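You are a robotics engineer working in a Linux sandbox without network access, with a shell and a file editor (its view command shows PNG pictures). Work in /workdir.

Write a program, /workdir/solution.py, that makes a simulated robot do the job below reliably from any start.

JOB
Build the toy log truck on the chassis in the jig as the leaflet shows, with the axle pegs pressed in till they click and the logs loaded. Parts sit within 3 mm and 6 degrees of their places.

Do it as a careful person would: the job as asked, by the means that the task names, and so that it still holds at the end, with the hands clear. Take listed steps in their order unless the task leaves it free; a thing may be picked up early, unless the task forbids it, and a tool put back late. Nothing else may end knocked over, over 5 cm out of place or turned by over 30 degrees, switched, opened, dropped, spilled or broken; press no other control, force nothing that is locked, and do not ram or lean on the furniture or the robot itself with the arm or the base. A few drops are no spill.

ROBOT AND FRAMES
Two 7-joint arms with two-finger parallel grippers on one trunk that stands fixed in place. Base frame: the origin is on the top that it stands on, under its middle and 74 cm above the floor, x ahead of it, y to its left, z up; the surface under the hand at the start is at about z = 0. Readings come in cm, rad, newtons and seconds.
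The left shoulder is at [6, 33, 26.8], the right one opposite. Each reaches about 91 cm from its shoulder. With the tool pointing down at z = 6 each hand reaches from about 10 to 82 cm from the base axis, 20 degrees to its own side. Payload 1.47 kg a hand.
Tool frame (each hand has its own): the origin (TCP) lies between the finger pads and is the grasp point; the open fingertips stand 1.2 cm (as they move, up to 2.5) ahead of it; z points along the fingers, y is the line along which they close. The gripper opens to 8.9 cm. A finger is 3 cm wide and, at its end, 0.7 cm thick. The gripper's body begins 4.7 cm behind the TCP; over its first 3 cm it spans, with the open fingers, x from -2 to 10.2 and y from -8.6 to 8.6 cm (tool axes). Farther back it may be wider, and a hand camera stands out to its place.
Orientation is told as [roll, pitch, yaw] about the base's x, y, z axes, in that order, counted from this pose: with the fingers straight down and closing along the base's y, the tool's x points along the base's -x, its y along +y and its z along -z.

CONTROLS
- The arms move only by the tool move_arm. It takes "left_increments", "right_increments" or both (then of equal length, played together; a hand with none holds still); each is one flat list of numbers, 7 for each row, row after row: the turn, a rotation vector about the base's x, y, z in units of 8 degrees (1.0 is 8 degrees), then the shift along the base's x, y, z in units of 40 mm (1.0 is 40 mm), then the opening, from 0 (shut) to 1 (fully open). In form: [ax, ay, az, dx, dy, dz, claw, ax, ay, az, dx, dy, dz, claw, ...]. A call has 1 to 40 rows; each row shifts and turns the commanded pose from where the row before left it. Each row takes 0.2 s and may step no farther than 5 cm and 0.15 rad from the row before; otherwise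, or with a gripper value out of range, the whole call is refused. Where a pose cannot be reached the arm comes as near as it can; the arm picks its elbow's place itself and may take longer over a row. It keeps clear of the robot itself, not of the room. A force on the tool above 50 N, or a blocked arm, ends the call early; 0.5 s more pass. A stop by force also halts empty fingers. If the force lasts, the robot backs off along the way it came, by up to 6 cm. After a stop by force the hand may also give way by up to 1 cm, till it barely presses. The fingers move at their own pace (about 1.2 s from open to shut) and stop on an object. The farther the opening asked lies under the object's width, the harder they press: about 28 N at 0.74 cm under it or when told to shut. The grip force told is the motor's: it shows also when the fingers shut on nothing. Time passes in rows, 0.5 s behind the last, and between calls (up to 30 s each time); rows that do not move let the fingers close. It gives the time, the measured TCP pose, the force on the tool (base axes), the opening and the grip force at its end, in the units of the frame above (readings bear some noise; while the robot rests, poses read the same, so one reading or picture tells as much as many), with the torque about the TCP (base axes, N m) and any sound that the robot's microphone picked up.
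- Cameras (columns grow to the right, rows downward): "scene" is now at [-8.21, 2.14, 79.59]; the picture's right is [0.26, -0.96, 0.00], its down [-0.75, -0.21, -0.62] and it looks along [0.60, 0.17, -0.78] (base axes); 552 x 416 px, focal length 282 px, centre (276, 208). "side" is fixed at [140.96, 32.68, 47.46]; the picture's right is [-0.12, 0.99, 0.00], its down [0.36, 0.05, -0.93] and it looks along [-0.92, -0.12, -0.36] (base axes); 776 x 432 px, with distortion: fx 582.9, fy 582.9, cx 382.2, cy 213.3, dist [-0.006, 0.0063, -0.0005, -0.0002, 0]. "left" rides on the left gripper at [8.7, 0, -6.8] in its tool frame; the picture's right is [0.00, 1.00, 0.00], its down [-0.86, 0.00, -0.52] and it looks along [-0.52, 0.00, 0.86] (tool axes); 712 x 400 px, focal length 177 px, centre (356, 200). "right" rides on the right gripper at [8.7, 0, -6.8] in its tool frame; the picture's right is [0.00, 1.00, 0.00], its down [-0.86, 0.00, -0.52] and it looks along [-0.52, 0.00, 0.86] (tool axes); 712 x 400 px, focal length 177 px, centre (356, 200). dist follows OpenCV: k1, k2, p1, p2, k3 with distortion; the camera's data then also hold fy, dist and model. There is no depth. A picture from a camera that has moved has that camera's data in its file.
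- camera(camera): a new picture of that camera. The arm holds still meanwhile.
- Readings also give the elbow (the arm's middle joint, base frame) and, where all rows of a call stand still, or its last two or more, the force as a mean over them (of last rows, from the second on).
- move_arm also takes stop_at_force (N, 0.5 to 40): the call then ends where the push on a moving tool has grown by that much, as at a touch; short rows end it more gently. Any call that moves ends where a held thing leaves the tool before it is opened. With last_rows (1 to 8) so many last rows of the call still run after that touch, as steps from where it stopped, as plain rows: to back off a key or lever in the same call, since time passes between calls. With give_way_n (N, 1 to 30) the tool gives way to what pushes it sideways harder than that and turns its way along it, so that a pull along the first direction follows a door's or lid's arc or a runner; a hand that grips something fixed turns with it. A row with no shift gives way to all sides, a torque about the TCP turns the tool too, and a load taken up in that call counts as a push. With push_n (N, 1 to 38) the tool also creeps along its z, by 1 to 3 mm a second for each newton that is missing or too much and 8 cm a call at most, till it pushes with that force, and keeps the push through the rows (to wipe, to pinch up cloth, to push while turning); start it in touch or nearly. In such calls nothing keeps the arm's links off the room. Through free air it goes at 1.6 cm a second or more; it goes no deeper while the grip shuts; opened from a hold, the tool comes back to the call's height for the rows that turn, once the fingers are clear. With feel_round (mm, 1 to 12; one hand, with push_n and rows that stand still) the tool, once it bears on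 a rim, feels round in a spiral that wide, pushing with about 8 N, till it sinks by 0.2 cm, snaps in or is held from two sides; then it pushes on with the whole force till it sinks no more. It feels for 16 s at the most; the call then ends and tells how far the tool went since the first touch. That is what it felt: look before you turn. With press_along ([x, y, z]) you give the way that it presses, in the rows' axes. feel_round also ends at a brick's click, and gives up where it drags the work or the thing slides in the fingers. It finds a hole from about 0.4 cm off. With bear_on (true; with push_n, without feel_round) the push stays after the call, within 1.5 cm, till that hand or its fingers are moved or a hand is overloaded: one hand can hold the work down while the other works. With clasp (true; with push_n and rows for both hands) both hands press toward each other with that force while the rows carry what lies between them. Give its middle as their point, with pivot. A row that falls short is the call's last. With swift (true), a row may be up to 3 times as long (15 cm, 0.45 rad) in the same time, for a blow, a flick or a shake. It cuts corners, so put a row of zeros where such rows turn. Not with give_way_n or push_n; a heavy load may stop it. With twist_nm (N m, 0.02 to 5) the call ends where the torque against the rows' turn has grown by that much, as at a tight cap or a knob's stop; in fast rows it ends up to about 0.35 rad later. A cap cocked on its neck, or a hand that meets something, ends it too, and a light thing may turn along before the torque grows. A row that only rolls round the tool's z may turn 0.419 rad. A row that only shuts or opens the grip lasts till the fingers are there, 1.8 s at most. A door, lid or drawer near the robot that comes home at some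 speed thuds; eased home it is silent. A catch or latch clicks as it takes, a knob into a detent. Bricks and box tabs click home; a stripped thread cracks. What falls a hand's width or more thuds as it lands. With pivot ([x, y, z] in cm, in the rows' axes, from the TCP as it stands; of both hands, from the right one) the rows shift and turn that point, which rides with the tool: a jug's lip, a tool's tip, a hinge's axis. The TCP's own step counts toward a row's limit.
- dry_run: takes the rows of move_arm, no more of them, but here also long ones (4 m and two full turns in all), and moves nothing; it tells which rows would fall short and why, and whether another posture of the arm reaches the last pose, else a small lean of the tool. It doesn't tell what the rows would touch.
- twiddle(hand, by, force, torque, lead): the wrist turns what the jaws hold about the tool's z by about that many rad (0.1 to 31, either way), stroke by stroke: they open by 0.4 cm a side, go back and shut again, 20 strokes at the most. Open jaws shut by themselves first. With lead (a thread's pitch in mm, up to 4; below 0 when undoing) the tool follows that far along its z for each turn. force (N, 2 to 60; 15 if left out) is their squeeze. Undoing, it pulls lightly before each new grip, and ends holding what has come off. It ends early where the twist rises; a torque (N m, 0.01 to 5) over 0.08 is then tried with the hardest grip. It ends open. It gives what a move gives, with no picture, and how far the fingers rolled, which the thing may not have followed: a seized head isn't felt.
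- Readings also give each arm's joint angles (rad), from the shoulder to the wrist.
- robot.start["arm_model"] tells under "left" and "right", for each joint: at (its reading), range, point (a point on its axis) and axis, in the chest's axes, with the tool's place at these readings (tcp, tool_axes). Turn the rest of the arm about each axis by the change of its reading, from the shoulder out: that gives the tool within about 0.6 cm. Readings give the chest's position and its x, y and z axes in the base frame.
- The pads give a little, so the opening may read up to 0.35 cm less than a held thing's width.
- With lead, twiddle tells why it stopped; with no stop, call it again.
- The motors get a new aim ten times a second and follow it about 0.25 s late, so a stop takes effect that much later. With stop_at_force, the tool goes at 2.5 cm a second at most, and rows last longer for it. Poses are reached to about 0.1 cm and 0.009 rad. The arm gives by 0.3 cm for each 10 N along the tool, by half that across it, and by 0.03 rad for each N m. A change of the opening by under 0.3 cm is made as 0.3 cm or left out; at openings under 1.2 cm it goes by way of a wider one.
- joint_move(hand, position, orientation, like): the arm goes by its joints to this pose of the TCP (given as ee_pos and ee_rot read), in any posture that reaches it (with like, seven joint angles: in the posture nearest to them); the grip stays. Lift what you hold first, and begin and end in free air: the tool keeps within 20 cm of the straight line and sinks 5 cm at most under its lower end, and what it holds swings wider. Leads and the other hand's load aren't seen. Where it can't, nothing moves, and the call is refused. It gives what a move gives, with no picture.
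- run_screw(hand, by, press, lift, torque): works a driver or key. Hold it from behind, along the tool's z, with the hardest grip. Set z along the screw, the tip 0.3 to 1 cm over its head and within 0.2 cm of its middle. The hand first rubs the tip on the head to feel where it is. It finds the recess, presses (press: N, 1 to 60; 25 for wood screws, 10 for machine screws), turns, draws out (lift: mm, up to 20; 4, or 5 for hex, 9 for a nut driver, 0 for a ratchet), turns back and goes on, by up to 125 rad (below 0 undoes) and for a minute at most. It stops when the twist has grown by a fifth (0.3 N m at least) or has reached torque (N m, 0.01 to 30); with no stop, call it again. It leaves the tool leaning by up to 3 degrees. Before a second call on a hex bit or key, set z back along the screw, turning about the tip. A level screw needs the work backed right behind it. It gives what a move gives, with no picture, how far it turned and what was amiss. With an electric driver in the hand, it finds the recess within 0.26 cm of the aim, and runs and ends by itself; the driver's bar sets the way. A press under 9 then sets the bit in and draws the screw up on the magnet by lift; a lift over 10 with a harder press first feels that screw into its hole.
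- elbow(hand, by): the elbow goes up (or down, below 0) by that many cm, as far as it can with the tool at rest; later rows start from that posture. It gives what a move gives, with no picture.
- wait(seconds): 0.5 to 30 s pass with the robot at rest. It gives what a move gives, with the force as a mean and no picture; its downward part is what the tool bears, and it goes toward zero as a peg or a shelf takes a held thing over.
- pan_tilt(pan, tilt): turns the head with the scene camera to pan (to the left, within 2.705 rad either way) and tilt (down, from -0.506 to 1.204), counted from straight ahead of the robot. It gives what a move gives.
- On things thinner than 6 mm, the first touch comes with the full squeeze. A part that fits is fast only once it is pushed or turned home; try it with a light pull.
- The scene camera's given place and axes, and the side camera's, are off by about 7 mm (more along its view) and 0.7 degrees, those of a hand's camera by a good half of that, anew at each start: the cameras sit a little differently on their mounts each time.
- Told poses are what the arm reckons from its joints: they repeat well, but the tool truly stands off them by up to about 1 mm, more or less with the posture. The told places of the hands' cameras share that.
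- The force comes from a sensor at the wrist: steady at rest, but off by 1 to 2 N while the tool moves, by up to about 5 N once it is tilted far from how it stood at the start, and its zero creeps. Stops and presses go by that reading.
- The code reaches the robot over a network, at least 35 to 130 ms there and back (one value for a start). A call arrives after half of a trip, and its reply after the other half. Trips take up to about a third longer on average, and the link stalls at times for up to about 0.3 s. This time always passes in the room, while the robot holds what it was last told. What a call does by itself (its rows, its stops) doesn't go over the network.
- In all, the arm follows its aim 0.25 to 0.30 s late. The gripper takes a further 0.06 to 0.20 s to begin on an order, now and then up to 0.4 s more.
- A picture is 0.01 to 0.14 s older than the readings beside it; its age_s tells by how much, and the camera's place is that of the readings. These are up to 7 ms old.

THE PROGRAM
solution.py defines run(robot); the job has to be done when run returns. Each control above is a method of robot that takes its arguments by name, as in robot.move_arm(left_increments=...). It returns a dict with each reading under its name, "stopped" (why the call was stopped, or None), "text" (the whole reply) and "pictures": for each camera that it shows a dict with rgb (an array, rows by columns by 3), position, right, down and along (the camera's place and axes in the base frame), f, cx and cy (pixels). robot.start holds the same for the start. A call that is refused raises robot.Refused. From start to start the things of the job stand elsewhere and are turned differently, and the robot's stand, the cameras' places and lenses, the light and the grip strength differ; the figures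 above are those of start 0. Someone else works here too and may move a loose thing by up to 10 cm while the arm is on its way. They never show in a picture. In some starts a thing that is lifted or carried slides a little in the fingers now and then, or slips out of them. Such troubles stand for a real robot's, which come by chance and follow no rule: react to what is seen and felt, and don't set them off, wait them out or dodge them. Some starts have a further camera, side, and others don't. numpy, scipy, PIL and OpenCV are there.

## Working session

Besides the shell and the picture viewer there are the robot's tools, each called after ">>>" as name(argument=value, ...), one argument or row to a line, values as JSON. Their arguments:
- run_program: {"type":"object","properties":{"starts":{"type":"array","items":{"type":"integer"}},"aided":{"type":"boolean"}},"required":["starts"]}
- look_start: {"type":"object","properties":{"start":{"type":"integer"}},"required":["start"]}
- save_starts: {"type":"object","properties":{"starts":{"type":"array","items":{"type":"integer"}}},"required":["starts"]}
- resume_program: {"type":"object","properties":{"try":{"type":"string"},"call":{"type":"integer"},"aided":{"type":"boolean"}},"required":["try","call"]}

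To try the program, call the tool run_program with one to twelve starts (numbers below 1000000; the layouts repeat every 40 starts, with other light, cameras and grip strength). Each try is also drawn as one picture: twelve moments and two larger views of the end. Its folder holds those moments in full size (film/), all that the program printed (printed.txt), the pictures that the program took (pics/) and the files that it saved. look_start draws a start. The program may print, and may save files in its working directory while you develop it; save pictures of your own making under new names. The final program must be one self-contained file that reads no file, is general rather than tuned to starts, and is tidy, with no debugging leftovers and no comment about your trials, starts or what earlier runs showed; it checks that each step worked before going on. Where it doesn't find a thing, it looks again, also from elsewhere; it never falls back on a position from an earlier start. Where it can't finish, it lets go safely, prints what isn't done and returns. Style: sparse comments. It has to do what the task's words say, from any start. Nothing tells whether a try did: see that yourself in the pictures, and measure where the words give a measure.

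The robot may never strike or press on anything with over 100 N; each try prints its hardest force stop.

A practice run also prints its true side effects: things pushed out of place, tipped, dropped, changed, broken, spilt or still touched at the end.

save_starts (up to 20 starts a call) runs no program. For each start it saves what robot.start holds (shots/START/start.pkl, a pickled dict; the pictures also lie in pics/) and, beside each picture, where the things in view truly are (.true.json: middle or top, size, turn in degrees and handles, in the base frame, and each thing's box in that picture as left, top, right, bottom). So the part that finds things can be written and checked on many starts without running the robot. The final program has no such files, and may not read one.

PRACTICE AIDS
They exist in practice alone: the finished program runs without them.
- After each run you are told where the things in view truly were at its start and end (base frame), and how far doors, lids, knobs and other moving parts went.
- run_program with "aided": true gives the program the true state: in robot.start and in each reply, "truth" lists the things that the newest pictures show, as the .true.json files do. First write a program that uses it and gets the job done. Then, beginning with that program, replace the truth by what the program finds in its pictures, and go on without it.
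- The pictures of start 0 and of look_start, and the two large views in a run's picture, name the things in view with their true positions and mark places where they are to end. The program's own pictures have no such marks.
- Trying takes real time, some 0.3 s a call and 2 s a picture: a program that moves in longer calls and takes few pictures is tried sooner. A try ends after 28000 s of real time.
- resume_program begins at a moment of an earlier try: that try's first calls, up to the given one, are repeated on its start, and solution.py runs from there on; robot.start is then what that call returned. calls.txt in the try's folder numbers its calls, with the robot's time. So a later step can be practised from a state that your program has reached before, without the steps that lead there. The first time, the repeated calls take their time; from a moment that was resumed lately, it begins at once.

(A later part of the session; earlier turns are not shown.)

```bash
cd /workdir && sed -n 1,260p dev/h_job.py
```

```text
# ---------------------------------------------------------------- handling parts

# How far before its release a part can first touch something, and the push (N) that seats it.
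LEAD = {'wheel': 0.5, 'peg': 2.1, 'cab': 1.4, 'stake': 1.15, 'log': 2.4}
PUSH = {'wheel': 3, 'peg': 7, 'cab': 7, 'stake': 7, 'log': 2}
# A peg is let go with its tip in the chassis, and then pressed home from behind.
PEG_STANDS_OUT = 1.3
SPOTS_AT_HAND = [(0, -11.5), (0, 11.5), (-15, -10), (-15, 10), (-8, -11.5), (-8, 11.5), (8, 11.2), (-15, 20),
                 (11.3, 10.5), (-16, -18)]
SPOTS_ASIDE = [(-15.5, 0), (-14.5, -29.5), (9, -29.5), (-16, -11.5), (-16, 11.5)]
Plan = collections.namedtuple('Plan', 'cost approach grip width pinch room end options')


def standing_out(T, goal):
    """How far a peg that is in line with its hole stands out of it."""
    x, y, out = apply(inv(goal), T[:3, 3])
    return out if np.hypot(x, y) < 0.9 and angle(T[:3, 2], goal[:3, 2]) < 25 and -0.5 < out < 3.6 else np.inf


def release_poses(kind, goal):
    if kind == 'log':
        return [(shifted(goal, h * Z), 3 * h) for h in (0.1, 0.4, 0.7, 1.0, 1.3, 1.6)]
    return [(shifted(goal, PEG_STANDS_OUT * goal[:3, 2]) if kind == 'peg' else goal, 0)]


def aims(kind):
    """Shifts of the aim to try one after another."""
    if kind in ('wheel', 'log'):
        return [0.04 * n * Y for n in (1, 3, -1, 5, -3, 7, -5, 9, -7)]
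    axis, first = (Y, -Z) if kind == 'peg' else (Z, -Y)
    rings = (0, [0]), (0.13, (0, 180, 60, 240, 120, 300)), (0.26, range(0, 1080, 108))
    return [radius * about(axis, turn) @ first for radius, turns in rings for turn in turns]


def resting_poses(kind, spot):
    """Poses in which a part can be left on a spot of the board, with their costs."""
    if kind == 'cab':
        faces = (np.eye(3), 0), (about(Y, -90), 8), (about(X, 90), 8), (about(X, -90), 8)
        turns = [(about(Z, yaw) @ face, cost + (yaw % 180 != 0)) for face, cost in faces for yaw in range(0, 360, 45)]
    else:
        yaws = {'stake': range(0, 360, 30), 'peg': range(0, 360, 45)}.get(kind, range(0, 180, 45))
        turns = [(about(Z, yaw) @ about(Y, 90), 0) for yaw in yaws] + [(np.eye(3), 0)] * (kind == 'wheel')
    options = []
    for turn, cost in turns:
        points = part_points(kind) @ turn.T
        low, high = points.min(0), points.max(0)
        options.append((pose([*spot - (low + high)[:2] / 2, BOARD - low[2]], turn), cost))
    return options


def lies(kind, T):
    """Whether a round part is down on the board, so that it can't fall over."""
    return kind != 'cab' and T[2, 3] < BOARD + 1.2


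class Hand(Cell):
    """Takes parts and puts them in."""

    def __init__(self, robot):
        super().__init__(robot)
        self.doubt, self.dice = 0.0, np.random.default_rng(0)

    def station(self, part, options, room, lying=None):
        held, widths, _, _ = grips(part.kind)
        return Station(self.arm, part.kind, options, held, widths, self.obstacles(part), room, lying)

    def plan(self, part, options, room=ROOM_TO_TAKE):
        """The best way to move a part to one of some poses. With room to turn, the shutting fingers turn it first."""
        held, widths, pinches, costs = grips(part.kind)
        pivot = pose(apply(part.pose, PINCHES[part.kind][0][0]))
        starts = [(pivot @ pose(turn=about(Z, turn)) @ inv(pivot) @ part.pose, abs(turn) / 10 + 4 * (room == LEAST_ROOM))
                  for turn in ((-30, -15, 15, 30) if room == ROOM_TO_TURN else (0,))]
        taking, leaving = self.station(part, starts, room, part.pose), self.station(part, options, ROOM_TO_LEAVE)
        found = cheapest([taking, leaving], costs + self.doubt * self.dice.random(len(costs)))
        if found:
            cost, g, (first, last) = found
            approach = inv(part.pose) @ taking.poses[first] @ held[g]
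            return Plan(cost, approach, held[g], widths[g], pinches[g], room, leaving.poses[last], options)

    def replan(self, options):
        """The best of some poses for the held part, as it now sits in the fingers."""
        station = Station(self.arm, self.load.kind, options, inv(self.held)[None], np.array([self.arm.width]),
                          self.obstacles(), ROOM_TO_LEAVE)
        found = cheapest([station], np.zeros(1))
        if not found:
            raise Setback(f'the {self.load.kind} sits badly in the fingers')
        return station.poses[found[2][0]]

    def plan_to_leave(self, part, stops):
        """As `plan`, for a move that need not be exact."""
        lifted = [(shifted(T, 0.6 * Z), cost + 2.4) for T, cost in stops if lies(part.kind, T)]
        rooms = ROOM_TO_TAKE, ROOM_TO_TURN if part.kind == 'cab' else LEAST_ROOM
        plans = [self.plan(part, stops + lifted, room) for room in rooms if stops]
        return min(filter(None, plans), key=lambda plan: plan.cost, default=None)

    def rests(self, part, spots):
        """The resting poses on some spots in which a part is clear of everything."""
        room = Room([s for s in self.obstacles(part) if PAINTS[s[3]] != 'board'])
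        gaps = [(T, cost, room.gaps(apply(T, part_points(part.kind)), 2.5, False).min())
                for spot in spots for T, cost in resting_poses(part.kind, spot)]
        return [(T, cost + 2.5 - gap) for T, cost, gap in gaps if gap > 0.7]

    def detour(self, part, options):
        """The best move to a stop, on the board or in a holder, from which the part gets on more easily."""
        kind, costs = part.kind, grips(part.kind)[3]
        holders = [(T, 0) for T in HOLDERS.get(kind, []) if kind in ('wheel', 'stake') and not self.taken(kind, T)]
        places = holders + self.rests(part, SPOTS_AT_HAND)
        stands = [(T, 5) for T, _ in places if kind != 'cab' and not lies(kind, T)]
        direct, onward = (self.station(part, ends, ROOM_TO_LEAVE) for ends in (options, options + stands))
        stops, least = [], np.inf
        for T, cost in places:
            stations = [self.station(part, [(T, 0)], ROOM_TO_TAKE), onward if lies(kind, T) else direct]
            found = cheapest(stations, costs, 400, least + 4 if lies(kind, T) else np.inf)
            if found:
                stops.append((T, cost + 2 * found[0] + 3))
                least = min(least, found[0]) if lies(kind, T) else least
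        return self.plan_to_leave(part, stops)

    def take(self, part, plan):
        arm, kind, start = self.arm, part.kind, part.pose
        arm.opening = min(plan.width + plan.room, FULL_WIDTH)
        tool = start @ plan.approach
        self.travel(shifted(tool, 4.5 * way_out(tool)))
        view = self.look()
        seen, support = self.see(part, start, [view], belief(0.15, 3))
        self.note('pick', part, seen, start, support, view)
        if support < 0.42 or not near(kind, seen, start, 0.4, 7):
            part.lose()
            raise Setback(f'the {kind} is not where it was')
        if part.astray or kind == 'log':
            start = self.see(part, start, [view], belief(0.06, 1) if part.astray else belief((0.01, 0.01, 0.2), 0.2, start))[0]
        tool = start @ plan.approach
        if not self.go([shifted(tool, 2 * way_out(tool)), tool], touch=10) and norm((arm.pose - tool)[:3, 3]) > 0.25:
            raise Setback(f'the fingers met something at the {kind}')
        arm.settle(tool, 0.1, 1)
        if norm((arm.pose - tool)[:3, 3]) > 0.5:
            raise Setback(f'the hand does not get to the {kind}')
        arm.grip(plan.width - 0.9)
        self.width, self.askew = plan.width, 2.8 * (plan.room == ROOM_TO_TURN)
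        if not self.holding():
            part.lose()
            raise Setback(f'the fingers did not get hold of the {kind}')
        # The pads centre the part between them and leave it as it lay in their plane.
        self.held = nudged(np.eye(4), offset(inv(arm.pose) @ tool, np.eye(4)) * (1, 0, 1, 0, 1, 0)) @ inv(plan.grip)
        self.load, self.pinch, part.step = part, plan.pinch, None
        if self.askew:
            view, turn = self.look(), offset(arm.pose @ self.held, start)
            fits = [self.see(part, nudged(start, share * turn), [view], belief((0.6, 0.6, 0.15), (3, 3, 6)), (8, 5, 3, 1.5))
                    for share in (0, 0.33, 0.67, 1)]
            self.held = inv(view.tool) @ max(fits, key=lambda fit: fit[1])[0]
            for T, support in fits: self.note('askew', part, T, start, support, view)

    def way_off(self, part):
        """The shift that frees a part from where it was taken."""
        for kind, goal in STEPS:
            if kind == part.kind == 'peg' and np.isfinite(standing_out(part.pose, goal)):
                return (4.2 - standing_out(part.pose, goal)) * goal[:3, 2]
        return (LEAD[part.kind] + 1.0) * Z

    def check_load(self):
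        """Looks how the part sits in the fingers, and tells whether it has slid there."""
        view, part = self.look(), self.load
        T, up = view.tool @ self.held, way_out(view.tool)
        pinch = pose(apply(T, self.pinch), np.column_stack([np.cross(view.tool[:3, 1], up), view.tool[:3, 1], up]))
        shape, scenes = placed(SHAPES[part.kind], inv(pinch) @ T), [(view, JIG + self.scenery(view, part))]
        best, support = fit(shape, pinch, scenes, belief((0.04, 0.05, 0.1), (0.5, 2, 0.5), pinch), (4, 2, 1.5), 1.5, True)
        self.note('held', part, best @ inv(pinch) @ T, T, support, view)
        loose, most = belief((0.08, 0.03, 0.5), (0.5, 12, 0.5), pinch), max(support + 0.12, 0.55)
        for drop, pitch in itertools.product((0, 0.5, 1), (0, -10, 10, -22, 22)) if support < 0.75 else [(0, 0)]:
            seen, support = fit(shape, pinch, scenes, loose, (6, 3, 1.5), 1.5, True, pinch @ pose(-drop * Z, about(Y, pitch)))
            support -= 0.03 * drop + 0.002 * abs(pitch)
            if support > most:
                best, most = seen, support
        best = best @ inv(pinch) @ T
        self.held = inv(view.tool) @ best
        slid = not near(part.kind, best, T, 0.25, 3.5)
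        if slid:
            self.note('SLID', part, best, T, most, view)
        return slid

    def creep(self, tool, back, unloaded, limit):
        """Pushes on in short steps till the pose, a click or the force limit, and tells what is left.

        On a level way the hand keeps in line; going down it follows what guides it sideways.
        """
        arm, eased = self.arm, 0
        for _ in range(30):
            error, force = offset(tool, arm.pose)[:3], arm.force - unloaded
            left, push = -error @ back, force @ back
            guided = back[2] > 0.5 and norm(force[:2]) > 2.5 and eased < 6
            self.note('creep', self.load, arm.pose, tool, push, None)
            if left < 0.05 or push > limit and not guided or arm.clicked:
                break
            aside = 0.03 * (force - push * back) * guided if back[2] > 0.5 else 0.7 * (error + left * back)
            step = 0 if push > limit else 0.15 if push > limit - 5 else 0.25
            eased += push > limit
            self.go([shifted(arm.target, np.clip(aside, -0.15, 0.15) - step * back)])
        return left

    def put(self, part, end, options):
        """Carries the held part over and seats it, trying round the aim where it does not go in."""
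        arm, kind, lead = self.arm, part.kind, LEAD[part.kind]
        back = end[:3, 2] if kind == 'peg' else Z
        apart = {'wheel': 0.8, 'log': -0.1}.get(kind, 0) * np.sign(round(end[1, 3], 1)) * Y
        self.travel(shifted(end, (lead + 1.3) * back + apart) @ inv(self.held), self.way_off(part))
        clear, tries = lead + 0.25, aims(kind)
        for _ in aims(kind):
            if self.check_load():
                if clear < lead:
                    self.go([shifted(arm.target, 2.5 * back)], 0.4)
                end, clear, tries = self.replan(options), lead + 0.25, aims(kind)
                self.travel(shifted(end, (lead + 1.3) * back + apart) @ inv(self.held))
                self.check_load()
            tool = shifted(end, tries.pop(0) + apart * (kind == 'log')) @ inv(self.held)
            before = shifted(tool, clear * back)
            self.go([before])
            arm.settle(before, 0.2 if kind == 'log' else np.where(np.abs(back) > 0.5, 0.2, 0.06))
            unloaded, beyond = arm.force, 0.15 * (kind not in ('peg', 'log'))
            self.go([shifted(arm.target, -(clear + beyond) * back)], 0.25, touch=min(PUSH[kind] + 2, 5))
            left = self.creep(shifted(tool, -2 * beyond * back), back, unloaded, PUSH[kind]) - 2 * beyond
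            self.note('insert', part, arm.pose @ self.held, end, left, None)
            if left < (0.9 if kind == 'log' else 0.27):
                return self.let_go(arm.pose @ self.held)
            clear = min(left + 0.45, lead + 0.25) if kind == 'peg' else lead + 0.25
            self.go([shifted(tool, (clear if clear < lead else lead + 0.8) * back)], 0.5)
        self.go([shifted(tool, (lead + 1.3) * back)], 0.4)
        raise Setback(f'the {kind} does not go in')

    def let_go(self, T):
        arm = self.arm
        self.go([shifted(arm.target, np.clip((arm.pose - arm.target)[:3, 3], -0.5, 0.5) * (norm(arm.force) > 2.5))])
        arm.grip(max(self.width, arm.width) + ROOM_TO_LEAVE)
        self.load.pose, self.load = T, None
        self.go([shifted(arm.target, s * way_out(arm.target)) for s in (1, 5)])

    def press(self, part, goal):
        """Pushes a started peg home with the side of the shut fingers."""
        arm, out = self.arm, goal[:3, 2]
        tool = pose(goal[:3, 3] + 2.6 * out + (finger_reach(0) - 1.3) * Z, hand_axes(-90))
        arm.grip(0)
        above = shifted(tool, 2.6 * out + 4 * Z)
        if norm((above - arm.target)[:3, 3]) > 8:
            self.travel(above)
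        self.go(arm.between(arm.target, above) + [shifted(tool, 2.6 * out)], touch=10)
        unloaded = arm.force
        self.go([shifted(tool, (PEG_STANDS_OUT + 0.1) * out)], 0.3, touch=5)
        left = self.creep(shifted(tool, (PEG_STANDS_OUT + 0.1) * out), out, unloaded, 8)
        for _ in range(4 if left < 0.3 else 0):
            left = self.creep(shifted(tool, -0.6 * out), out, unloaded, 15)
            part.locked = arm.clicked
            if part.locked or left < 0.5:
                break
            self.go([shifted(arm.target, -0.15 * out)])
        if part.locked:
            self.go([shifted(arm.target, -0.15 * out)])
        self.note('pressed', part, arm.pose, tool, part.locked, None)
        self.go([shifted(arm.pose, 0.6 * out)], 0.5)
        self.go([shifted(arm.target, 0.5 * out + 5 * Z)])
```

```bash
cd /workdir && sed -n 260,510p dev/h_job.py; cat dev/z_debug.py
```

```text
        self.go([shifted(arm.target, 0.5 * out + 5 * Z)])
        arm.grip(4.0)
        if part.locked:
            part.pose = goal
        else:
            part.lose()
            raise Setback('the peg did not click')

    def seat(self, part, plan, goal):
        """Puts a part in at a goal, presses it home if it is a peg, and looks whether it sits there."""
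        if plan:
            self.take(part, plan)
            self.put(part, plan.end, plan.options)
        if part.kind == 'peg':
            self.press(part, goal)
        part.pose = goal
        if not self.is_there(part, [self.look()]):
            part.lose()
            raise Setback(f'the {part.kind} does not sit in its place')

    def park(self, part, plan):
        if not plan:
            self.shove(part)
            raise Setback(f'the {part.kind} could not be taken where it lay')
        for T in HOLDERS.get(part.kind, []):
            if near(part.kind, plan.end, T, 0.1, 1):
                return self.seat(part, plan._replace(options=[(T, 0)]), T)
        self.take(part, plan)
        end = self.replan(plan.options) if self.askew else plan.end
        self.set_down(end @ inv(self.held), self.way_off(part))
        part.pose, support = self.see(part, part.pose, self.look_at(part.middle), belief(0.4, 5), (8, 4, 2, 1.5))
        self.note('aside', part, part.pose, end, support, None)
        if support < 0.62:
            part.lose()
            raise Setback(f'the {part.kind} did not stay where it was put')

    def pushes(self, part):
        """Clear level shifts after which a part can be gripped, as (heading, length), the best first."""
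        points, others = apply(part.pose, part_points(part.kind)), Room(self.obstacles(part))
        least, found = np.minimum(others.gaps(points), 0) - 0.12, []
        for heading in np.degrees(np.arctan2(part.pose[1, 2], part.pose[0, 2])) + np.arange(0, 360, 22.5):
            for length in range(1, 10):
                shift = length * about(Z, heading) @ X
                if (others.gaps(points + shift) < least).any() or part.middle[0] + shift[0] > BENCH_EDGE - 5:
                    break
                grip = length % 3 == 0 and cheapest([self.station(part, [(shifted(part.pose, shift), 0)], ROOM_TO_TAKE)],
                                                    grips(part.kind)[3], 100)
                if grip:
                    found.append((grip[0] + 0.3 * length + self.doubt * self.dice.random(), heading, length))
        return [push[1:] for push in sorted(found)]

    def stroke(self, part, heading, length):
        """The first and last pose of the shut fingers for a push, if there is room for it."""
        way, hand = about(Z, heading) @ X, hand_points(0)
        others, own = Room(self.obstacles(part)), Room(placed(SHAPES[part.kind], part.pose))
        floor, strokes = apply(part.pose, part_points(part.kind))[:, 2].min(), []
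        for turn, lean, roll, side in itertools.product(range(0, 360, 90), (0, 20, -20, 40, -40), (0, 20, -20, 35, -35),
                                                        0.7 * np.arange(-3, 4)):
            tool = pose(turn=hand_axes(heading + turn, lean) @ about(X, roll))
            tips = apply(tool, hand[0][0])
            low = tips[tips[:, 2] < tips[:, 2].min() + 1]
            place = np.r_[(part.middle - low.mean(0) + side * np.cross(Z, way))[:2], floor + 0.25 - low[:, 2].min()]
            if awkwardness(self.arm, shifted(tool, place)) < 20 and own.gaps(tips + place, 1, False).min() < -0.3:
                while own.gaps(tips + place, 1, False).min() < 0.35:
                    place -= 0.2 * way
                ends = np.array([shifted(tool, place + s * way) for s in (0, length + 0.5)])
                strokes.append((awkwardness(self.arm, ends).sum() + 2 * side ** 2 + 2 * (turn % 180 == 0), ends))
        for cost, ends in sorted(strokes, key=lambda stroke: stroke[0]):
            path = [shifted(ends[0], s * way) for s in np.linspace(0, length + 0.5, length + 2)]
            if cost < 40 and others.spare(hand, path + [shifted(T, h * Z) for T in ends for h in (2, 4)], 0) >= 0:
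                return ends

    def shove(self, part):
        """Pushes a hemmed-in part out into the open."""
        arm = self.arm
        for heading, length in self.pushes(part) if part.astray else []:
            ends = self.stroke(part, heading, length)
            if ends is not None:
                self.note('shove', part, ends[1], ends[0], heading, None)
                arm.opening = 0
                self.travel(shifted(ends[0], 4 * Z))
                arm.grip(0)
                if self.go([ends[0]], touch=6):
                    self.go([ends[1]], touch=6)
                part.pose = shifted(part.pose, (arm.pose - ends[0])[:3, 3] * (1, 1, 0))
                self.go([shifted(arm.pose, -0.4 * about(Z, heading) @ X + h * Z) for h in (0, 5)])
                part.lose()
                return

    def put_aside(self, other, part, options):
        """Moves a part to where it leaves room for another one's move."""
        lying = other.pose
        plans = [self.plan_to_leave(other, self.rests(other, [spot])) for spot in SPOTS_ASIDE
                 if norm(other.middle[:2] - spot) > 2]
        best, least = None, np.inf
        for plan in sorted(filter(None, plans), key=lambda plan: plan.cost):
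            if plan.cost < least:
                other.pose = plan.end
                after = self.plan(part, options)
                other.pose, cost = lying, plan.cost + (after.cost if after else 99)
                if cost < least:
                    best, least = plan, cost
        self.park(other, best)

    def set_down(self, tool, rise=None):
        self.travel(shifted(tool, 1.5 * Z), rise)
        self.go([shifted(tool, -0.3 * Z)], 0.3, touch=4)
        self.let_go(self.arm.pose @ self.held)

    def unload(self):
        """Lays down whatever is in the hand, as it is held, on a free spot of the board."""
        part, tool = self.load, self.arm.target
        points = apply(tool @ self.held, part_points(part.kind))
        lowest = min(points[:, 2].min(), apply(tool, hand_points(self.width)[0][0])[:, 2].min())
        room = Room(self.part_solids())
        spot = max(SPOTS_AT_HAND[:2], key=lambda spot: room.gaps(np.array([[*spot, 3.0]]), 5.0, False)[0])
        self.set_down(shifted(tool, [*spot - points.mean(0)[:2], BOARD - lowest]))
        part.lose()


# ---------------------------------------------------------------- the job

ATTEMPTS = 6
# Costs of a plan: one that is taken at once, and one above which things are rather moved first.
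EASY, AWKWARD = 6, 14


class Job(Hand):
    def missing(self):
        done = {part.step for part in self.parts}
        return [step for step in range(len(STEPS)) if step not in done]

    def in_the_way(self, part, goal, within):
        kind = part.kind
        shapes = [placed(SHAPES[kind], T) for T in (part.pose, goal, shifted(goal, 5 * goal[:3, 2] * (kind == 'peg')))]
        room = Room(sum(shapes, []))
        return [other for other in self.parts if other is not part and other.astray
                and room.gaps(apply(other.pose, part_points(other.kind)), within, False).min() < within]

    def prepare(self, part, goal, options):
        """A plan to put a part in, after moving its neighbours or itself where that makes it easier."""
        plan = self.plan(part, options)
        for other in self.in_the_way(part, goal, 7.0):
            if not plan or plan.cost > AWKWARD:
                self.put_aside(other, part, options)
                plan = self.plan(part, options)
        for _ in range(3):
            detour = (not plan or plan.cost > AWKWARD) and self.detour(part, options)
            if not detour or plan and 2 * plan.cost < detour.cost:
                break
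            self.park(part, detour)
            plan = self.plan(part, options)
        if not plan:
            self.shove(part)
            raise Setback(f'the {part.kind} could not be put in from where it lay')
        return plan

    def choose(self, kind, goal, options):
        """The nearest part of a kind that is easy to put in, else the nearest one."""
        spare = sorted((p for p in self.parts if p.kind == kind and p.step is None and p.pose is not None),
                       key=lambda p: norm((p.pose - goal)[:3, 3]))
        if not spare:
            raise Setback(f'no {kind} is to be found')
        for part in spare if len(spare) > 1 and norm((spare[0].pose - goal)[:3, 3]) > 3.6 else []:
            plan = self.plan(part, options)
            if plan and plan.cost < (EASY if kind == 'log' else AWKWARD):
                return part
        return min(spare, key=lambda p: kind == 'wheel' and abs(p.pose[2, 2]) > 0.7 and p.pose[2, 3] < DECK)

    def do(self, step):
        kind, goal = STEPS[step]
        options = release_poses(kind, goal)
        part = self.choose(kind, goal, options)
        for other in self.in_the_way(part, goal, 3.0):
            self.put_aside(other, part, options)
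        started = kind == 'peg' and standing_out(part.pose, goal) < PEG_STANDS_OUT + 0.35
        self.seat(part, None if started else self.prepare(part, goal, options), goal)
        part.step = step

    def clear_hand(self):
        arm = self.arm
        if self.load and self.holding():
            self.unload()
        if self.load:
            self.load.lose()
        self.load = None
        if arm.squeeze > 5:
            arm.grip(arm.width + ROOM_TO_LEAVE)
        if arm.pose[2, 3] < 15:
            arm.move([shifted(arm.target, 3 * way_out(arm.target))], 1.0)
            arm.move([shifted(arm.target, max(16 - arm.pose[2, 3], 0) * Z)])
        arm.opening = FULL_WIDTH

    def take_stock(self, views):
        """Checks that every part is where it is thought to be, and finds those that are not."""
        for part in self.parts:
            if part.pose is not None and not self.is_there(part, views):
                part.lose()
        for part in self.parts:
            if part.pose is None and part.searches < 3 and self.find(part, views) and part.kind != 'peg':
                for step in self.missing():
                    if STEPS[step][0] == part.kind and near(part.kind, part.pose, STEPS[step][1], PLAY[part.kind], 6):
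                        part.pose, part.step = STEPS[step][1], step

    def fresh_pictures(self):
        return [self.robot.camera(camera=name)['pictures'][name] for name in ('scene', 'left', 'right')]

    def build(self):
        """Works through the steps, and takes stock after each setback and at the end."""
        setbacks, pictures = {}, [self.robot.start['pictures'][name] for name in ('scene', 'left', 'right')]
        self.park_other_arm()
        sure = False
        while not sure or self.missing():
            step = (self.missing() + [len(STEPS)])[0]
            try:
                if not sure:
                    self.clear_hand()
                    pictures, given = None, pictures
                    self.take_stock(self.overview() if self.surveyed else self.survey(given or self.fresh_pictures()))
                    sure = True
                else:
                    self.doubt = 0.7 * setbacks.get(step, 0)
                    self.do(step)
                    sure = bool(self.missing())
            except (Setback, self.robot.Refused) as trouble:
                print(f'Setback: {trouble}')
                self.note('SETBACK ' + str(trouble), None, None, None, 0, None)
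                sure, setbacks[step] = False, setbacks.get(step, 0) + 1
                if setbacks[step] >= ATTEMPTS:
                    return

    def finish(self):
        for _ in range(2):
            try:
                self.clear_hand()
                self.arm.move([shifted(self.arm.target, max(25 - self.arm.pose[2, 3], 0) * Z)])
                break
            except (Setback, self.robot.Refused) as trouble:
                print(f'Setback: {trouble}')
        missing = [STEPS[step][0] for step in self.missing()]
        print('Not in place: ' + ', '.join(f'{missing.count(kind)} x {kind}' for kind in SHAPES if kind in missing)
              if missing else 'The truck is built.')


import pickle, time, traceback, os
np.set_printoptions(precision=2, suppress=True, linewidth=200)
class Logger:
    def __init__(s, robot):
        s.robot=robot; s.start=robot.start; s.Refused=robot.Refused; s.n=-1;s.f=open('log.pkl','wb');s.add(('start',{},s.pack(robot.start))); s.truth=robot.start.get('truth'); s.t=0
        s.out=open('notes.txt','w')
    def pack(s,r):
        r=dict(r)
        if r.get('pictures'): r['pictures']={k:{**v,'rgb':cv2.imencode('.png',np.array(v['rgb']))[1]} for k,v in r['pictures'].items()}
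        return r
    def say(s,*a): print(f'[{s.n} {s.t:.0f}s]',*a,file=s.out,flush=True)
    def __getattr__(s,name):
        def call(**k):
            try: r=getattr(s.robot,name)(**k)
            except s.Refused as e:
                s.add((name,k,{'refused':str(e)})); s.say('REFUSED',name,e); raise
            s.add((name,k,s.pack(r))); s.t=r.get('t',s.t)
            if r.get('truth'): s.truth=r['truth']
            if name!='camera':
                extra=[l for l in r['text'].split('\n') if l and not l.startswith(('left_','right_','chest','head pan','t:','left joints','stopped in row'))]
                extra=[l for l in extra if not l.startswith(('stops so far','right joints'))]
                if extra: s.say('TEXT',name,*extra)
                if r.get('stopped') and 'as much as was asked' not in r['stopped']: s.say('STOP',r['stopped'])
            return r
        return call
    def add(s,e): s.n+=1;pickle.dump(e,s.f);s.f.flush()
class Debug(Job):
    def note(s,tag,part,T,ref,value,view):
        r=s.robot;a=s.arm
        if T is None: return r.say(tag,f'{value:.2f}')
        d=offset(T,ref)
        if r.truth and part and view is not None:
            m=apply(T,skin(part.kind)[2]);own=[(apply(inv(s.jig),t['centre'])-m,t['tilt'],t['yaw']) for t in r.truth if part.kind in t['name'].replace('log truck','') and 'centre' in t]
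            if own: e,tilt,yaw=min(own,key=lambda o:norm(o[0]));tag+=f' <{e[0]:.2f} {e[1]:.2f} {e[2]:.2f} t{tilt:.0f} y{yaw-45:.0f}>'
        r.say(tag,part.kind if part else '-',d[:3],np.degrees(d[3:]).round(1),f'{value:.2f}',*(['F',a.force.round(1),'w',a.width] if view is None else ['jig',offset(inv(s.jig)@a.frame,np.eye(4))[:3],f'{view.support:.2f}']))
    def take(s,part,plan):
        start,grip,width=part.pose,plan.approach,plan.width;T=start@grip;st,bd,tw=s.arm.strain(T);pt=apply(inv(grip),plan.pinch)
        s.robot.say('TAKE',part.kind,start[:3,3],f'px {pt[0]:.2f} depth {finger_reach(width)-pt[2]:.2f} head {np.degrees(np.arctan2(T[1,0],T[0,0])):.0f} lean {np.degrees(np.arcsin(T[2,0])):.0f} roll {np.degrees(np.arcsin(T[2,1])):.0f} st {st:.2f} bend {bd:.2f} tw {np.degrees(tw):.0f} cost {plan.cost:.1f} w {width} room {plan.room}')
        super().take(part,plan)
    def calibrate(s,views):
        ok=super().calibrate(views)
        s.robot.say('JIG',s.jig[:3,3].round(2).tolist(),np.degrees(rotvec(s.jig)),'cam',s.arm.camera[:3,3],np.array([v.support for v in views]))
        return ok
    def overview(s):
        v=super().overview();s.robot.say('OVERVIEW',np.array([x.support for x in v]));return v
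def run(robot):
    r=Logger(robot); t0=time.time()
    try:
        job=Debug(r)
        job.build()
        job.finish()
        r.say('END',job.missing(),job.jig[:3,3].round(2).tolist(),np.degrees(rotvec(job.jig)))
    except Exception: r.say(traceback.format_exc());print(traceback.format_exc()[-200:])
    finally:
        import resource;r.say('real',round(time.time()-t0),'MB',resource.getrusage(0).ru_maxrss//1000)
```

```bash
cd /workdir && cat dev/c_vision.py dev/d_find.py
```

```text
# ---------------------------------------------------------------- seeing

def tone(rgb):
    """Log colour in which light and shade count for less than hue."""
    r, g, b = np.moveaxis(np.log(np.maximum(rgb, 0) + 10.0), -1, 0)
    return np.stack([(r + g + b) / 4, r - b, 1.5 * (g - (r + b) / 2)], -1)


class View:
    def __init__(self, picture):
        axes = np.column_stack([picture['right'], picture['down'], picture['along']])
        self.eye = pose(picture['position'], Rotation.from_matrix(axes).as_matrix())
        self.rgb = np.ascontiguousarray(picture['rgb'], np.float32)
        self.f = np.array([picture['f'], picture.get('fy', picture['f'])], float)
        self.centre = np.array([picture['cx'], picture['cy']], float) - 0.5
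        self.size = np.array(self.rgb.shape[1::-1])

    def project(self, points):
        local = (points - self.eye[:3, 3]) @ self.eye[:3, :3]
        depth = local[..., 2]
        return local[..., :2] / np.maximum(depth, 0.1)[..., None] * self.f + self.centre, depth

    def rays(self, pixels):
        flat = (pixels - self.centre) / self.f
        return np.concatenate([flat, np.ones_like(flat[..., :1])], -1) @ self.eye[:3, :3].T

    def shows(self, pixels, depth, margin=2):
        return (depth > 1) & (pixels > margin).all(-1) & (pixels < self.size - 1 - margin).all(-1)

    def sample(self, pixels, image=None):
        pixels = pixels.astype(np.float32)
        return cv2.remap(self.rgb if image is None else image, pixels[..., 0], pixels[..., 1],
                         cv2.INTER_LINEAR, borderMode=cv2.BORDER_REPLICATE)


def hit_box(o, d, size):
    d = np.where(np.abs(d) < 1e-9, 1e-9, d)
    near, far = -o / d - size / np.abs(d), -o / d + size / np.abs(d)
    t = near.max(1)
    return np.where((t < far.min(1)) & (t > 0), t, np.inf), -np.eye(3)[near.argmax(1)] * np.sign(d)


def hit_cone(o, d, size):
    r0, r1, half = size
    slope = (r1 - r0) / (2 * half)
    r = (r0 + r1) / 2 + slope * o[2]
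    a = d[:, 0] ** 2 + d[:, 1] ** 2 - (slope * d[:, 2]) ** 2
    b = d[:, :2] @ o[:2] - r * slope * d[:, 2]
    root = b * b - a * (o[:2] @ o[:2] - r * r)
    t = (-b - np.sqrt(np.abs(root))) / np.where(np.abs(a) < 1e-12, 1e-12, a)
    p = o + t[:, None] * d
    t = np.where((root > 0) & (np.abs(p[:, 2]) <= half) & (t > 0), t, np.inf)
    normal = unit(np.column_stack([unit(p[:, :2]), np.full(len(p), -slope)]))
    if abs(o[2]) > half:
        end = np.sign(o[2])
        cap = (end * half - o[2]) / np.where(np.abs(d[:, 2]) < 1e-9, 1e-9, d[:, 2])
        on = (cap > 0) & (norm(o[:2] + cap[:, None] * d[:, :2], axis=1) <= (r1 if end > 0 else r0))
        t[on], normal[on] = cap[on], end * Z
    return t, normal


def cast(solids, origin, rays):
    """Depth, paint and surface normal of the first thing that each ray meets."""
    depth = np.where(rays[:, 2] < -1e-3, -origin[2] / np.minimum(rays[:, 2], -1e-3), 1e4)
    paint, normal = (origin[0] + depth * rays[:, 0] > BENCH_EDGE).astype(int), np.tile(Z, (len(rays), 1))
    ways = unit(rays)
    for round_, T, size, own in solids:
        to = T[:3, 3] - origin
        near = np.flatnonzero(to @ to - (ways @ to) ** 2 < size @ size)
        if len(near):
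            t, n = (hit_cone if round_ else hit_box)(-to @ T[:3, :3], rays[near] @ T[:3, :3], size)
            first = t < depth[near]
            near = near[first]
            depth[near], paint[near], normal[near] = t[first], own, n[first] @ T[:3, :3].T
    return depth, paint, normal


def looks(paint, normal):
    return np.array(list(PAINT.values()), float)[paint] * (0.68 + 0.32 * normal[:, 2:])


def outlines(solids, view, spacing):
    """Points and tangents along the edges and silhouettes of some solids."""
    points, tangents = [], []
    for round_, T, size, _ in solids:
        eye = (view.eye[:3, 3] - T[:3, 3]) @ T[:3, :3]
        step = spacing * max(norm(eye), 8.0) / view.f[0]
        lines, own, ways = [], [], []
        if round_:
            r0, r1, half = size
            for r, z in ((r0, -half), (r1, half))[int(half < 0.02):]:
                a = np.linspace(0, 2 * np.pi, max(10, int(2 * np.pi * r / step)), endpoint=False)
                own.append(np.column_stack([r * np.cos(a), r * np.sin(a), np.full(len(a), z)]))
                ways.append(np.column_stack([-np.sin(a), np.cos(a), 0 * a]))
            ratio = ((r0 + r1) / 2 + (r1 - r0) / (2 * half) * eye[2]) / max(norm(eye[:2]), 1e-6)
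            if abs(ratio) < 1 and half > 0.02:
                for a in np.arctan2(eye[1], eye[0]) + np.arccos(ratio) * np.array(SIDES):
                    out = np.array([np.cos(a), np.sin(a), 0])
                    lines.append((r0 * out - half * Z, r1 * out + half * Z))
        else:
            for k, a, b in itertools.product(range(3), SIDES, SIDES):
                corner = np.roll([1.0, a, b], k) * size
                if (eye * np.sign(corner) > size)[np.arange(3) != k].any():
                    lines.append((corner - 2 * size[k] * np.eye(3)[k], corner))
        for a, b in lines:
            n = max(1, int(norm(b - a) / step))
            own.append(a + np.outer((np.arange(n) + 0.5) / n, b - a))
            ways.append(np.tile(unit(b - a), (n, 1)))
        if own:
            points.append(apply(T, np.vstack(own)))
            tangents.append(np.vstack(ways) @ T[:3, :3].T)
    return np.vstack(points), np.vstack(tangents)


class Edges:
    """The edges of `solids` that a view should show, and where its picture has them.

    Of a `shaded` thing only the outline counts.
    """

    def __init__(self, view, solids, others, reach, spacing=2.5, shaded=False):
        points, tangents = outlines(solids, view, spacing)
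        pixels, depth = view.project(points)
        way = view.project(points + 0.01 * tangents)[0] - pixels
        keep = view.shows(pixels, depth) & (norm(way, axis=1) * depth > 0.002 * view.f[0])
        points, pixels, depth = points[keep], pixels[keep], depth[keep]
        across = unit(way[keep])[:, ::-1] * (1, -1)
        rays = view.rays(np.vstack([pixels + s * across for s in (-1.3, 1.3, -0.1, 0.1, -3.0, 3.0)]))
        far, paint, normal = (a.reshape(6, len(points), *a.shape[1:])
                              for a in cast(solids + others, view.eye[:3, 3], rays))
        near, wide, close = (tone(looks(paint[k + 1], normal[k + 1])) - tone(looks(paint[k], normal[k]))
                             for k in (0, 4, 2))
        keep = (norm(near, axis=1) > 0.13) & (far[2:4].min(0) > depth - 0.15)
        keep &= ((unit(near) * unit(close)).sum(1) > 0.7) & (norm(close, axis=1) > 0.5 * norm(near, axis=1))
        keep &= (paint < PAINTS.index('finger')).all(0)
        contrasts = [near]
        if shaded:
            keep &= paint[0] != paint[1]
            light = np.where(far[:2] < far[1::-1], 0.25, 1.0)[..., None]
            contrasts.append(tone(light[1] * looks(paint[1], normal[1])) - tone(light[0] * looks(paint[0], normal[0])))
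        self.view, self.points, self.pixels, self.across = view, points[keep], pixels[keep], across[keep]
        self.shift = self.weight = np.zeros(0)
        if keep.any():
            self.search(np.array(contrasts)[:, keep, None], reach)
            self.weight *= np.where((unit(near) * unit(wide)).sum(1)[keep] > 0.7, 1.0, 0.4)

    def search(self, contrasts, reach):
        steps = np.arange(-2 * reach - 6, 2 * reach + 7) / 2
        line = self.pixels[:, None] + steps[:, None] * self.across[:, None]
        side = self.across[:, None, ::-1] * (0.8, -0.8)
        colour = sum(self.view.sample(line + s * side) for s in (-1, 0, 1)) / 3
        tones = tone(colour)
        rise = tones[:, 4:] - tones[:, :-4]
        match = (rise * unit(contrasts)).sum(-1)
        match *= np.clip(match / (norm(rise, axis=-1) + 1e-6), 0, 1)
        match = (match / np.maximum(norm(contrasts, axis=-1), norm(contrasts[0], axis=-1) / 2)).max(0)[:, 4:-4]
        score = np.tanh(match) * np.exp(-0.5 * (steps[6:-6] / (0.9 * reach + 0.5)) ** 2)
        rows, best = np.arange(len(score))[:, None], score.argmax(1)[:, None]
        self.weight = np.clip((match[rows, best][:, 0] - 0.15) / 0.35, 0, 1)
        at = best + 6
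        for _ in range(2):
            part = colour[rows, at + np.arange(-4, 5)]
            slope = (np.diff(part, axis=1) * unit(part[:, -2] - part[:, 1])[:, None]).sum(-1)
            slope = np.maximum(slope - 0.3 * slope.max(1, keepdims=True), 0) + 1e-6
            middle = at[:, 0] + slope @ (np.arange(8) - 3.5) / slope.sum(1)
            at = np.clip(np.round(middle).astype(int), 4, len(steps) - 5)[:, None]
        self.shift = steps[0] + middle / 2

    def terms(self, motion, centre):
        """Residuals (px) after moving the points by `motion`, and their slopes by shift and turn."""
        points = apply(motion, self.points)
        pixels, depth = self.view.project(points)
        residual = self.shift - ((pixels - self.pixels) * self.across).sum(1)
        pull = np.column_stack([self.across * self.view.f, -((pixels - self.view.centre) * self.across).sum(1)])
        pull = pull / np.maximum(depth, 0.1)[:, None] @ self.view.eye[:3, :3].T
        return residual, np.hstack([pull, np.cross(points - centre, pull)])


def belief(shift, turn, axes=np.eye(3)):
    """Information matrix for spreads of shift (cm) and turn (degrees) along some axes."""
    spread = np.r_[np.ones(3) * shift, np.radians(np.ones(3) * turn)]
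    both = np.kron(np.eye(2), axes[:3, :3])
    return both @ np.diag(spread ** -2.0) @ both.T


def fit(shape, T, scenes, prior, reaches=(4, 2, 1.5), spacing=2.5, shaded=False, guess=None):
    """Pose of a shape in (view, other solids) pairs, and the share of its edges found there."""
    expected, T = T, T if guess is None else guess
    support = 0.0
    for reach in reaches:
        start = T
        found = [Edges(view, placed(shape, T), others, reach, spacing, shaded) for view, others in scenes]
        weight = np.concatenate([e.weight for e in found])
        if len(weight) < 6:
            return T, 0.0
        for scale in np.geomspace(reach, max(0.4, reach / 4), 5):
            residual, slopes = map(np.concatenate, zip(*[e.terms(T @ inv(start), T[:3, 3]) for e in found]))
            w = weight / (1 + (residual / scale) ** 2) ** 2 * 1.5 / max(1.0, scale) ** 2
            T = nudged(T, np.linalg.solve(slopes.T * w @ slopes + prior,
                                          slopes.T @ (w * residual) - prior @ offset(T, expected)))
        support = np.mean(np.minimum(1, 2.5 * weight) * np.exp(-(residual / 1.2) ** 4))
    return T, support


def rough_jig(views):
    """The jig's pose in the base frame to a centimetre or two, from the colours on the bench."""
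    xs, ys = np.meshgrid(np.arange(-30.0, 140), np.arange(-100.0, 110), indexing='ij')
    total, count = np.zeros(xs.shape), np.zeros(xs.shape)
    for view in views:
        pixels, depth = view.project(np.dstack([xs, ys, np.full(xs.shape, 3.0)]))
        colour = view.sample(pixels, cv2.GaussianBlur(view.rgb, None, 0.8))
        seen = view.shows(pixels, depth) & (colour.max(-1) > 45)
        warmth = tone(colour)[..., 1]
        total += np.clip(warmth - np.median(warmth[seen]), -0.6, 0.6) * seen
        count += seen
    bench = (total / np.maximum(count, 1)).astype(np.float32)
    plan = np.zeros((91, 91, 2), np.float32)
    for (x0, x1), (y0, y1), warmth in (((-23, 17), (-38, 38), 0), ((-19, 14), (-35, 35), -0.35),
                                       ((-10, 10), (-4, 4), 0.7), ((-12, -2), (25, 31), 0.1),
                                       ((2, 13), (27, 29), 0.2)):
        plan[45 + x0:46 + x1, 45 + y0:46 + y1] = warmth, 1
    best = (-1.0, None)
    for yaw in range(0, 360, 3):
        warmth, mask = cv2.split(cv2.warpAffine(plan, cv2.getRotationMatrix2D((45, 45), yaw, 1), (91, 91)))
        warmth = warmth - mask * warmth.sum() / mask.sum()
        mean, square, match = (cv2.matchTemplate(a, b, cv2.TM_CCORR)
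                               for a, b in ((bench, mask), (bench ** 2, mask), (bench, warmth)))
        match /= np.sqrt(np.maximum(square - mean ** 2 / mask.sum(), 0.005 * mask.sum())) * norm(warmth)
        i, j = np.unravel_index(match.argmax(), match.shape)
        if match[i, j] > best[0]:
            best = match[i, j], pose((xs[i + 45, 0], ys[0, j + 45], 0), about(Z, yaw))
    return best



class Evidence:
    """For each pixel of a view, how much more it looks like a kind of part than like what should be there."""

    def __init__(self, view, solids, kind):
        size, eye = view.size // 2, view.eye[:3, 3]
        rays = view.rays(2 * np.dstack(np.meshgrid(*map(np.arange, size))).reshape(-1, 2) + 0.5)
        depth, paint, normal = cast(solids, eye, rays)
        expected = tone(looks(paint, normal))
        tint = tone(cv2.resize(view.rgb, tuple(size), interpolation=cv2.INTER_AREA)).reshape(-1, 3) - expected
        by_board = (np.abs(eye + depth[:, None] * rays - (-2.5, 0, 0)) < (35, 40, 10)).all(1)
        tints = {name: np.median(tint[own], axis=0) for name in ('table', 'floor', 'board', 'chassis')
                 for own in [by_board & (paint == PAINTS.index(name))] if own.sum() > 200}
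        usual = np.median(list(tints.values()) or [np.zeros(3)], axis=0)
        expected += np.array([tints.get(name, usual) for name in PAINTS])[paint]
        depth[paint >= PAINTS.index('finger')] = 0
        expected, depth = (cv2.resize(a.reshape(*size[::-1], -1).astype(np.float32), tuple(view.size),
                                      interpolation=cv2.INTER_NEAREST) for a in (expected, depth))
        tones = tone(view.rgb)

        def unlike(colours):
            light, warmth, green = np.moveaxis(tones - np.array(colours, np.float32), -1, 0)
            return ((light / np.where(light < 0, 0.55, 0.3)) ** 2 + (warmth / 0.13) ** 2 + (green / 0.12) ** 2).min(0)
        behind = unlike([np.roll(expected, by, axis=(0, 1)) for by in ((0, 0), (0, 2), (0, -2), (2, 0), (-2, 0))])
        own = unlike([[[tone(0.85 * np.array(PAINT[kind])) + usual + (0, warmer, 0)]] for warmer in (-0.08, 0.08, 0.24)])
        self.view, self.depth = view, depth
        self.image = (np.tanh((np.minimum(behind, 9) - own) / 3) * (depth > 0)).astype(np.float32)

    def votes(self, points, image=None):
        """From -1 to 1 for each point, and whether the view can show it."""
        pixels, depth = self.view.project(points)
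        shown = self.view.shows(pixels, depth) & (self.view.sample(pixels, self.depth) > depth - 0.4)
        return self.view.sample(pixels, self.image if image is None else image) * shown, shown


def likely_places(evidence, kind, xs, ys, count):
    """Places where the views agree on a blot of the part's colour and size, the best first."""
    step = BULK[kind] / 2 + 0.15
    grid = np.stack(np.meshgrid(np.arange(*xs, step), np.arange(*ys, step), np.arange(BULK[kind], 9, step),
                                indexing='ij'), -1).reshape(len(np.arange(*xs, step)), -1, 3)
    total, views = 0, 0
    for e in evidence:
        blur = BULK[kind] * e.view.f[0] / e.view.eye[2, 3]
        marks = np.maximum(e.image, 0)
        blots = gaussian_filter(marks, 0.6 * blur) - gaussian_filter(marks, 4 * blur)
        votes, shown = e.votes(grid, blots)
        total, views = total + np.sqrt(np.maximum(votes, 0)), views + shown
    field, grid = (total / (views + 1) - 0.012 * grid[..., 2]).ravel(), grid.reshape(-1, 3)
    places = []
    while len(places) < count and field.max() > 0.22:
        places.append(grid[field.argmax()])
        field[norm(grid - places[-1], axis=1) < 2 + 3 * BULK[kind]] = 0
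    return places


@functools.lru_cache(None)
def skin(kind):
    """Points spread evenly over a part, with their normals, and its middle."""
    corners = part_points(kind)
    middle, dice = (corners.min(0) + corners.max(0)) / 2, np.random.default_rng(0)
    shape, radius = placed(SHAPES[kind], pose(1000 * Z - middle)), norm(corners - middle, axis=1).max()
    found = []
    for way in unit(dice.normal(size=(150, 3))):
        rays = unit(dice.uniform(-radius, radius, (60, 3)) - 200 * way)
        depth, paint, normal = cast(shape, 1000 * Z + 200 * way, rays)
        found.append(np.hstack([200 * way + depth[:, None] * rays, normal])[paint == PAINTS.index(kind)])
    found = dice.permutation(np.vstack(found))[:300]
    return found[:, :3], found[:, 3:], middle


def attitudes(kind):
    if kind == 'cab':
        faces = [np.eye(3)] + [about(axis, a) for axis, a in ((X, 90), (X, -90), (Y, 90), (Y, -90), (X, 180))]
    else:
        faces = [about(Y, tilt) for tilt in (0, 30, 60, 90, 90, 120, 180)]
    return np.array([about(Z, yaw) @ face for face in faces for yaw in range(0, 360, 15)])


def cover(evidence, kind, poses):
    """The mean evidence within a part's outlines, for each of some poses."""
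    points, normals, middle = skin(kind)
    turns = poses[:, :3, :3].transpose(0, 2, 1)
    at, facing = poses[:, None, :3, 3] + (points + middle) @ turns, normals @ turns
    return 2 * np.mean([e.votes(at)[0] * np.abs((facing * unit(at - e.view.eye[:3, 3])).sum(-1))
                        for e in evidence], axis=(0, 2))


def likely_poses(evidence, kind, place, room):
    """Resting poses near a place in which a part would explain the most, the best first."""
    points, _, middle = skin(kind)

    def score(poses):
        at = poses[:, None, :3, 3] + points[:100] @ poses[:, :3, :3].transpose(0, 2, 1)
        lowest = room.gaps(at.reshape(-1, 3), 1.5).reshape(len(at), -1).min(1)
        return cover(evidence, kind, poses @ pose(-middle)) - 0.15 * np.maximum(np.abs(lowest) - 0.15, 0)

    poses, dice = np.array([pose(place, turn) for turn in attitudes(kind)]), np.random.default_rng(0)
    scores = score(poses)
    for round_, spread in enumerate(np.geomspace(1.2, 0.15, 130)):
        if round_ in (35, 70):
            poses, scores = (a[np.argsort(-scores)[:len(a) * 6 // 10]] for a in (poses, scores))
        moved = poses.copy()
        moved[:, :3, 3] += dice.normal(0, 0.8 * spread, (len(poses), 3))
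        moved[:, :3, :3] = rot(dice.normal(0, 0.2 * spread * (round_ > 15), (len(poses), 3))) @ poses[:, :3, :3]
        new = score(moved)
        poses[new > scores], scores = moved[new > scores], np.maximum(new, scores)
    found = []
    for T in poses[np.argsort(-scores)[:(scores > 0).sum()]] @ pose(-middle):
        if not any(near(kind, T, other, 0.8, 12) for other in found):
            found.append(T)
    return found
```

```bash
cd /workdir && ls runs | tail -30; cat tmp/n.sh tmp/ed.py tmp/ev.sh; d=$(ls -d runs/015*26* | head -1); echo $d; grep -n "SETBACK\|TEXT\|STOP" $d/notes.txt | cut -c1-260 | tail -30
```

```text
010_start142
010_start146
011_start2
011_start20
011_start21
011_start22
011_start23
011_start27
011_start28
011_start30
011_start34
011_start62
012_start10
013_start24
014_start1
014_start12
014_start19
014_start26
014_start33
014_start37
014_start7
014_start9
015_start0
015_start14
015_start19
015_start20
015_start26
015_start3
015_start33
015_start36
#!/bin/sh
# tmp/n.sh RUN FROM TO [exclude]
awk -v a=$2 -v b=$3 '{n=substr($1,2)+0} n>=a&&n<=b' /workdir/runs/$1/notes.txt | grep -v -E "OVERVIEW| stock | creep ${4:+|$4}" | sed 's/ jig \[.*//; s/  */ /g; s/left hand out of reach, approached as far as the arm can//; s/ [0-9]*s\]/]/' | cut -c1-150
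def sub(f,a,b,n=1):
    f='/workdir/dev/'+f;s=open(f).read();assert s.count(a)==n,(f,a,s.count(a));open(f,'w').write(s.replace(a,b))
def swap(f,a,b,new):
    f='/workdir/dev/'+f;s=open(f).read();assert s.count(a)==1,(a,s.count(a));i=s.index(a);j=s.index(b,i) if b else len(s);open(f,'w').write(s[:i]+new+s[j:])
#!/bin/sh
# events of a batch: tmp/ev.sh 008
for d in /workdir/runs/$1_start*; do echo "== $(basename $d) inserts: $(grep ' insert ' $d/notes.txt | sed 's/.* insert \(.\)[a-z]* .*\] \([-0-9.]*\) F.*/\1\2/' | awk '{v=substr($0,2)+0; if (v>=0.27) printf "%s ",$0}') $(grep real $d/notes.txt | cut -c1-22)"
grep -E "SLID|SETBACK|STOP|REFUSED|slid|Traceback|Error|TEXT|found|aside" $d/notes.txt | grep -v "heard: snap" | grep -vE "${2:-zzzz}" | sed 's/ jig \[.*//; s/  */ /g; s/(the readings.*//' | cut -c1-130 | awk '{k=$3$4$5$6$7; if (k!=p) print; p=k}' | head -${3:-14}; done
runs/015_start26
85:[142 205s] TEXT move_arm heard: snap
91:[153 219s] SETBACK the peg slipped out of the fingers 0.00
129:[217 320s] TEXT move_arm heard: snap
153:[254 365s] TEXT move_arm heard: snap
162:[282 419s] SETBACK the peg slipped out of the fingers 0.00
198:[346 519s] TEXT move_arm heard: snap
204:[357 540s] SETBACK the cab slipped out of the fingers 0.00
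256:[458 680s] STOP stopped in row 7 (left hand): the held thing left the tool; the commanded pose is now the measured one
257:[458 680s] SETBACK the stake slipped out of the fingers 0.00
272:[491 744s] SETBACK forced shove 0.00
273:[495 751s] TEXT move_arm left hand out of reach, approached as far as the arm can: row 4 (row 4: the arm is stretched; short by 3.2 cm and 0.0 rad)
274:[495 751s] SETBACK the hand was stopped on its way 0.00
275:[496 752s] TEXT move_arm left hand out of reach, approached as far as the arm can: row 2 (row 2: the arm is stretched; short by 2.7 cm and 0.0 rad)
276:[496 752s] SETBACK the hand was stopped on its way 0.00
277:[497 753s] TEXT move_arm left hand out of reach, approached as far as the arm can: row 2 (row 2: the arm is stretched; short by 1.9 cm and 0.0 rad)
278:[497 753s] SETBACK the hand was stopped on its way 0.00
279:[498 754s] TEXT move_arm left hand out of reach, approached as far as the arm can: row 2 (row 2: the arm is stretched; short by 1.0 cm and 0.0 rad)
280:[498 754s] SETBACK the hand was stopped on its way 0.00
```

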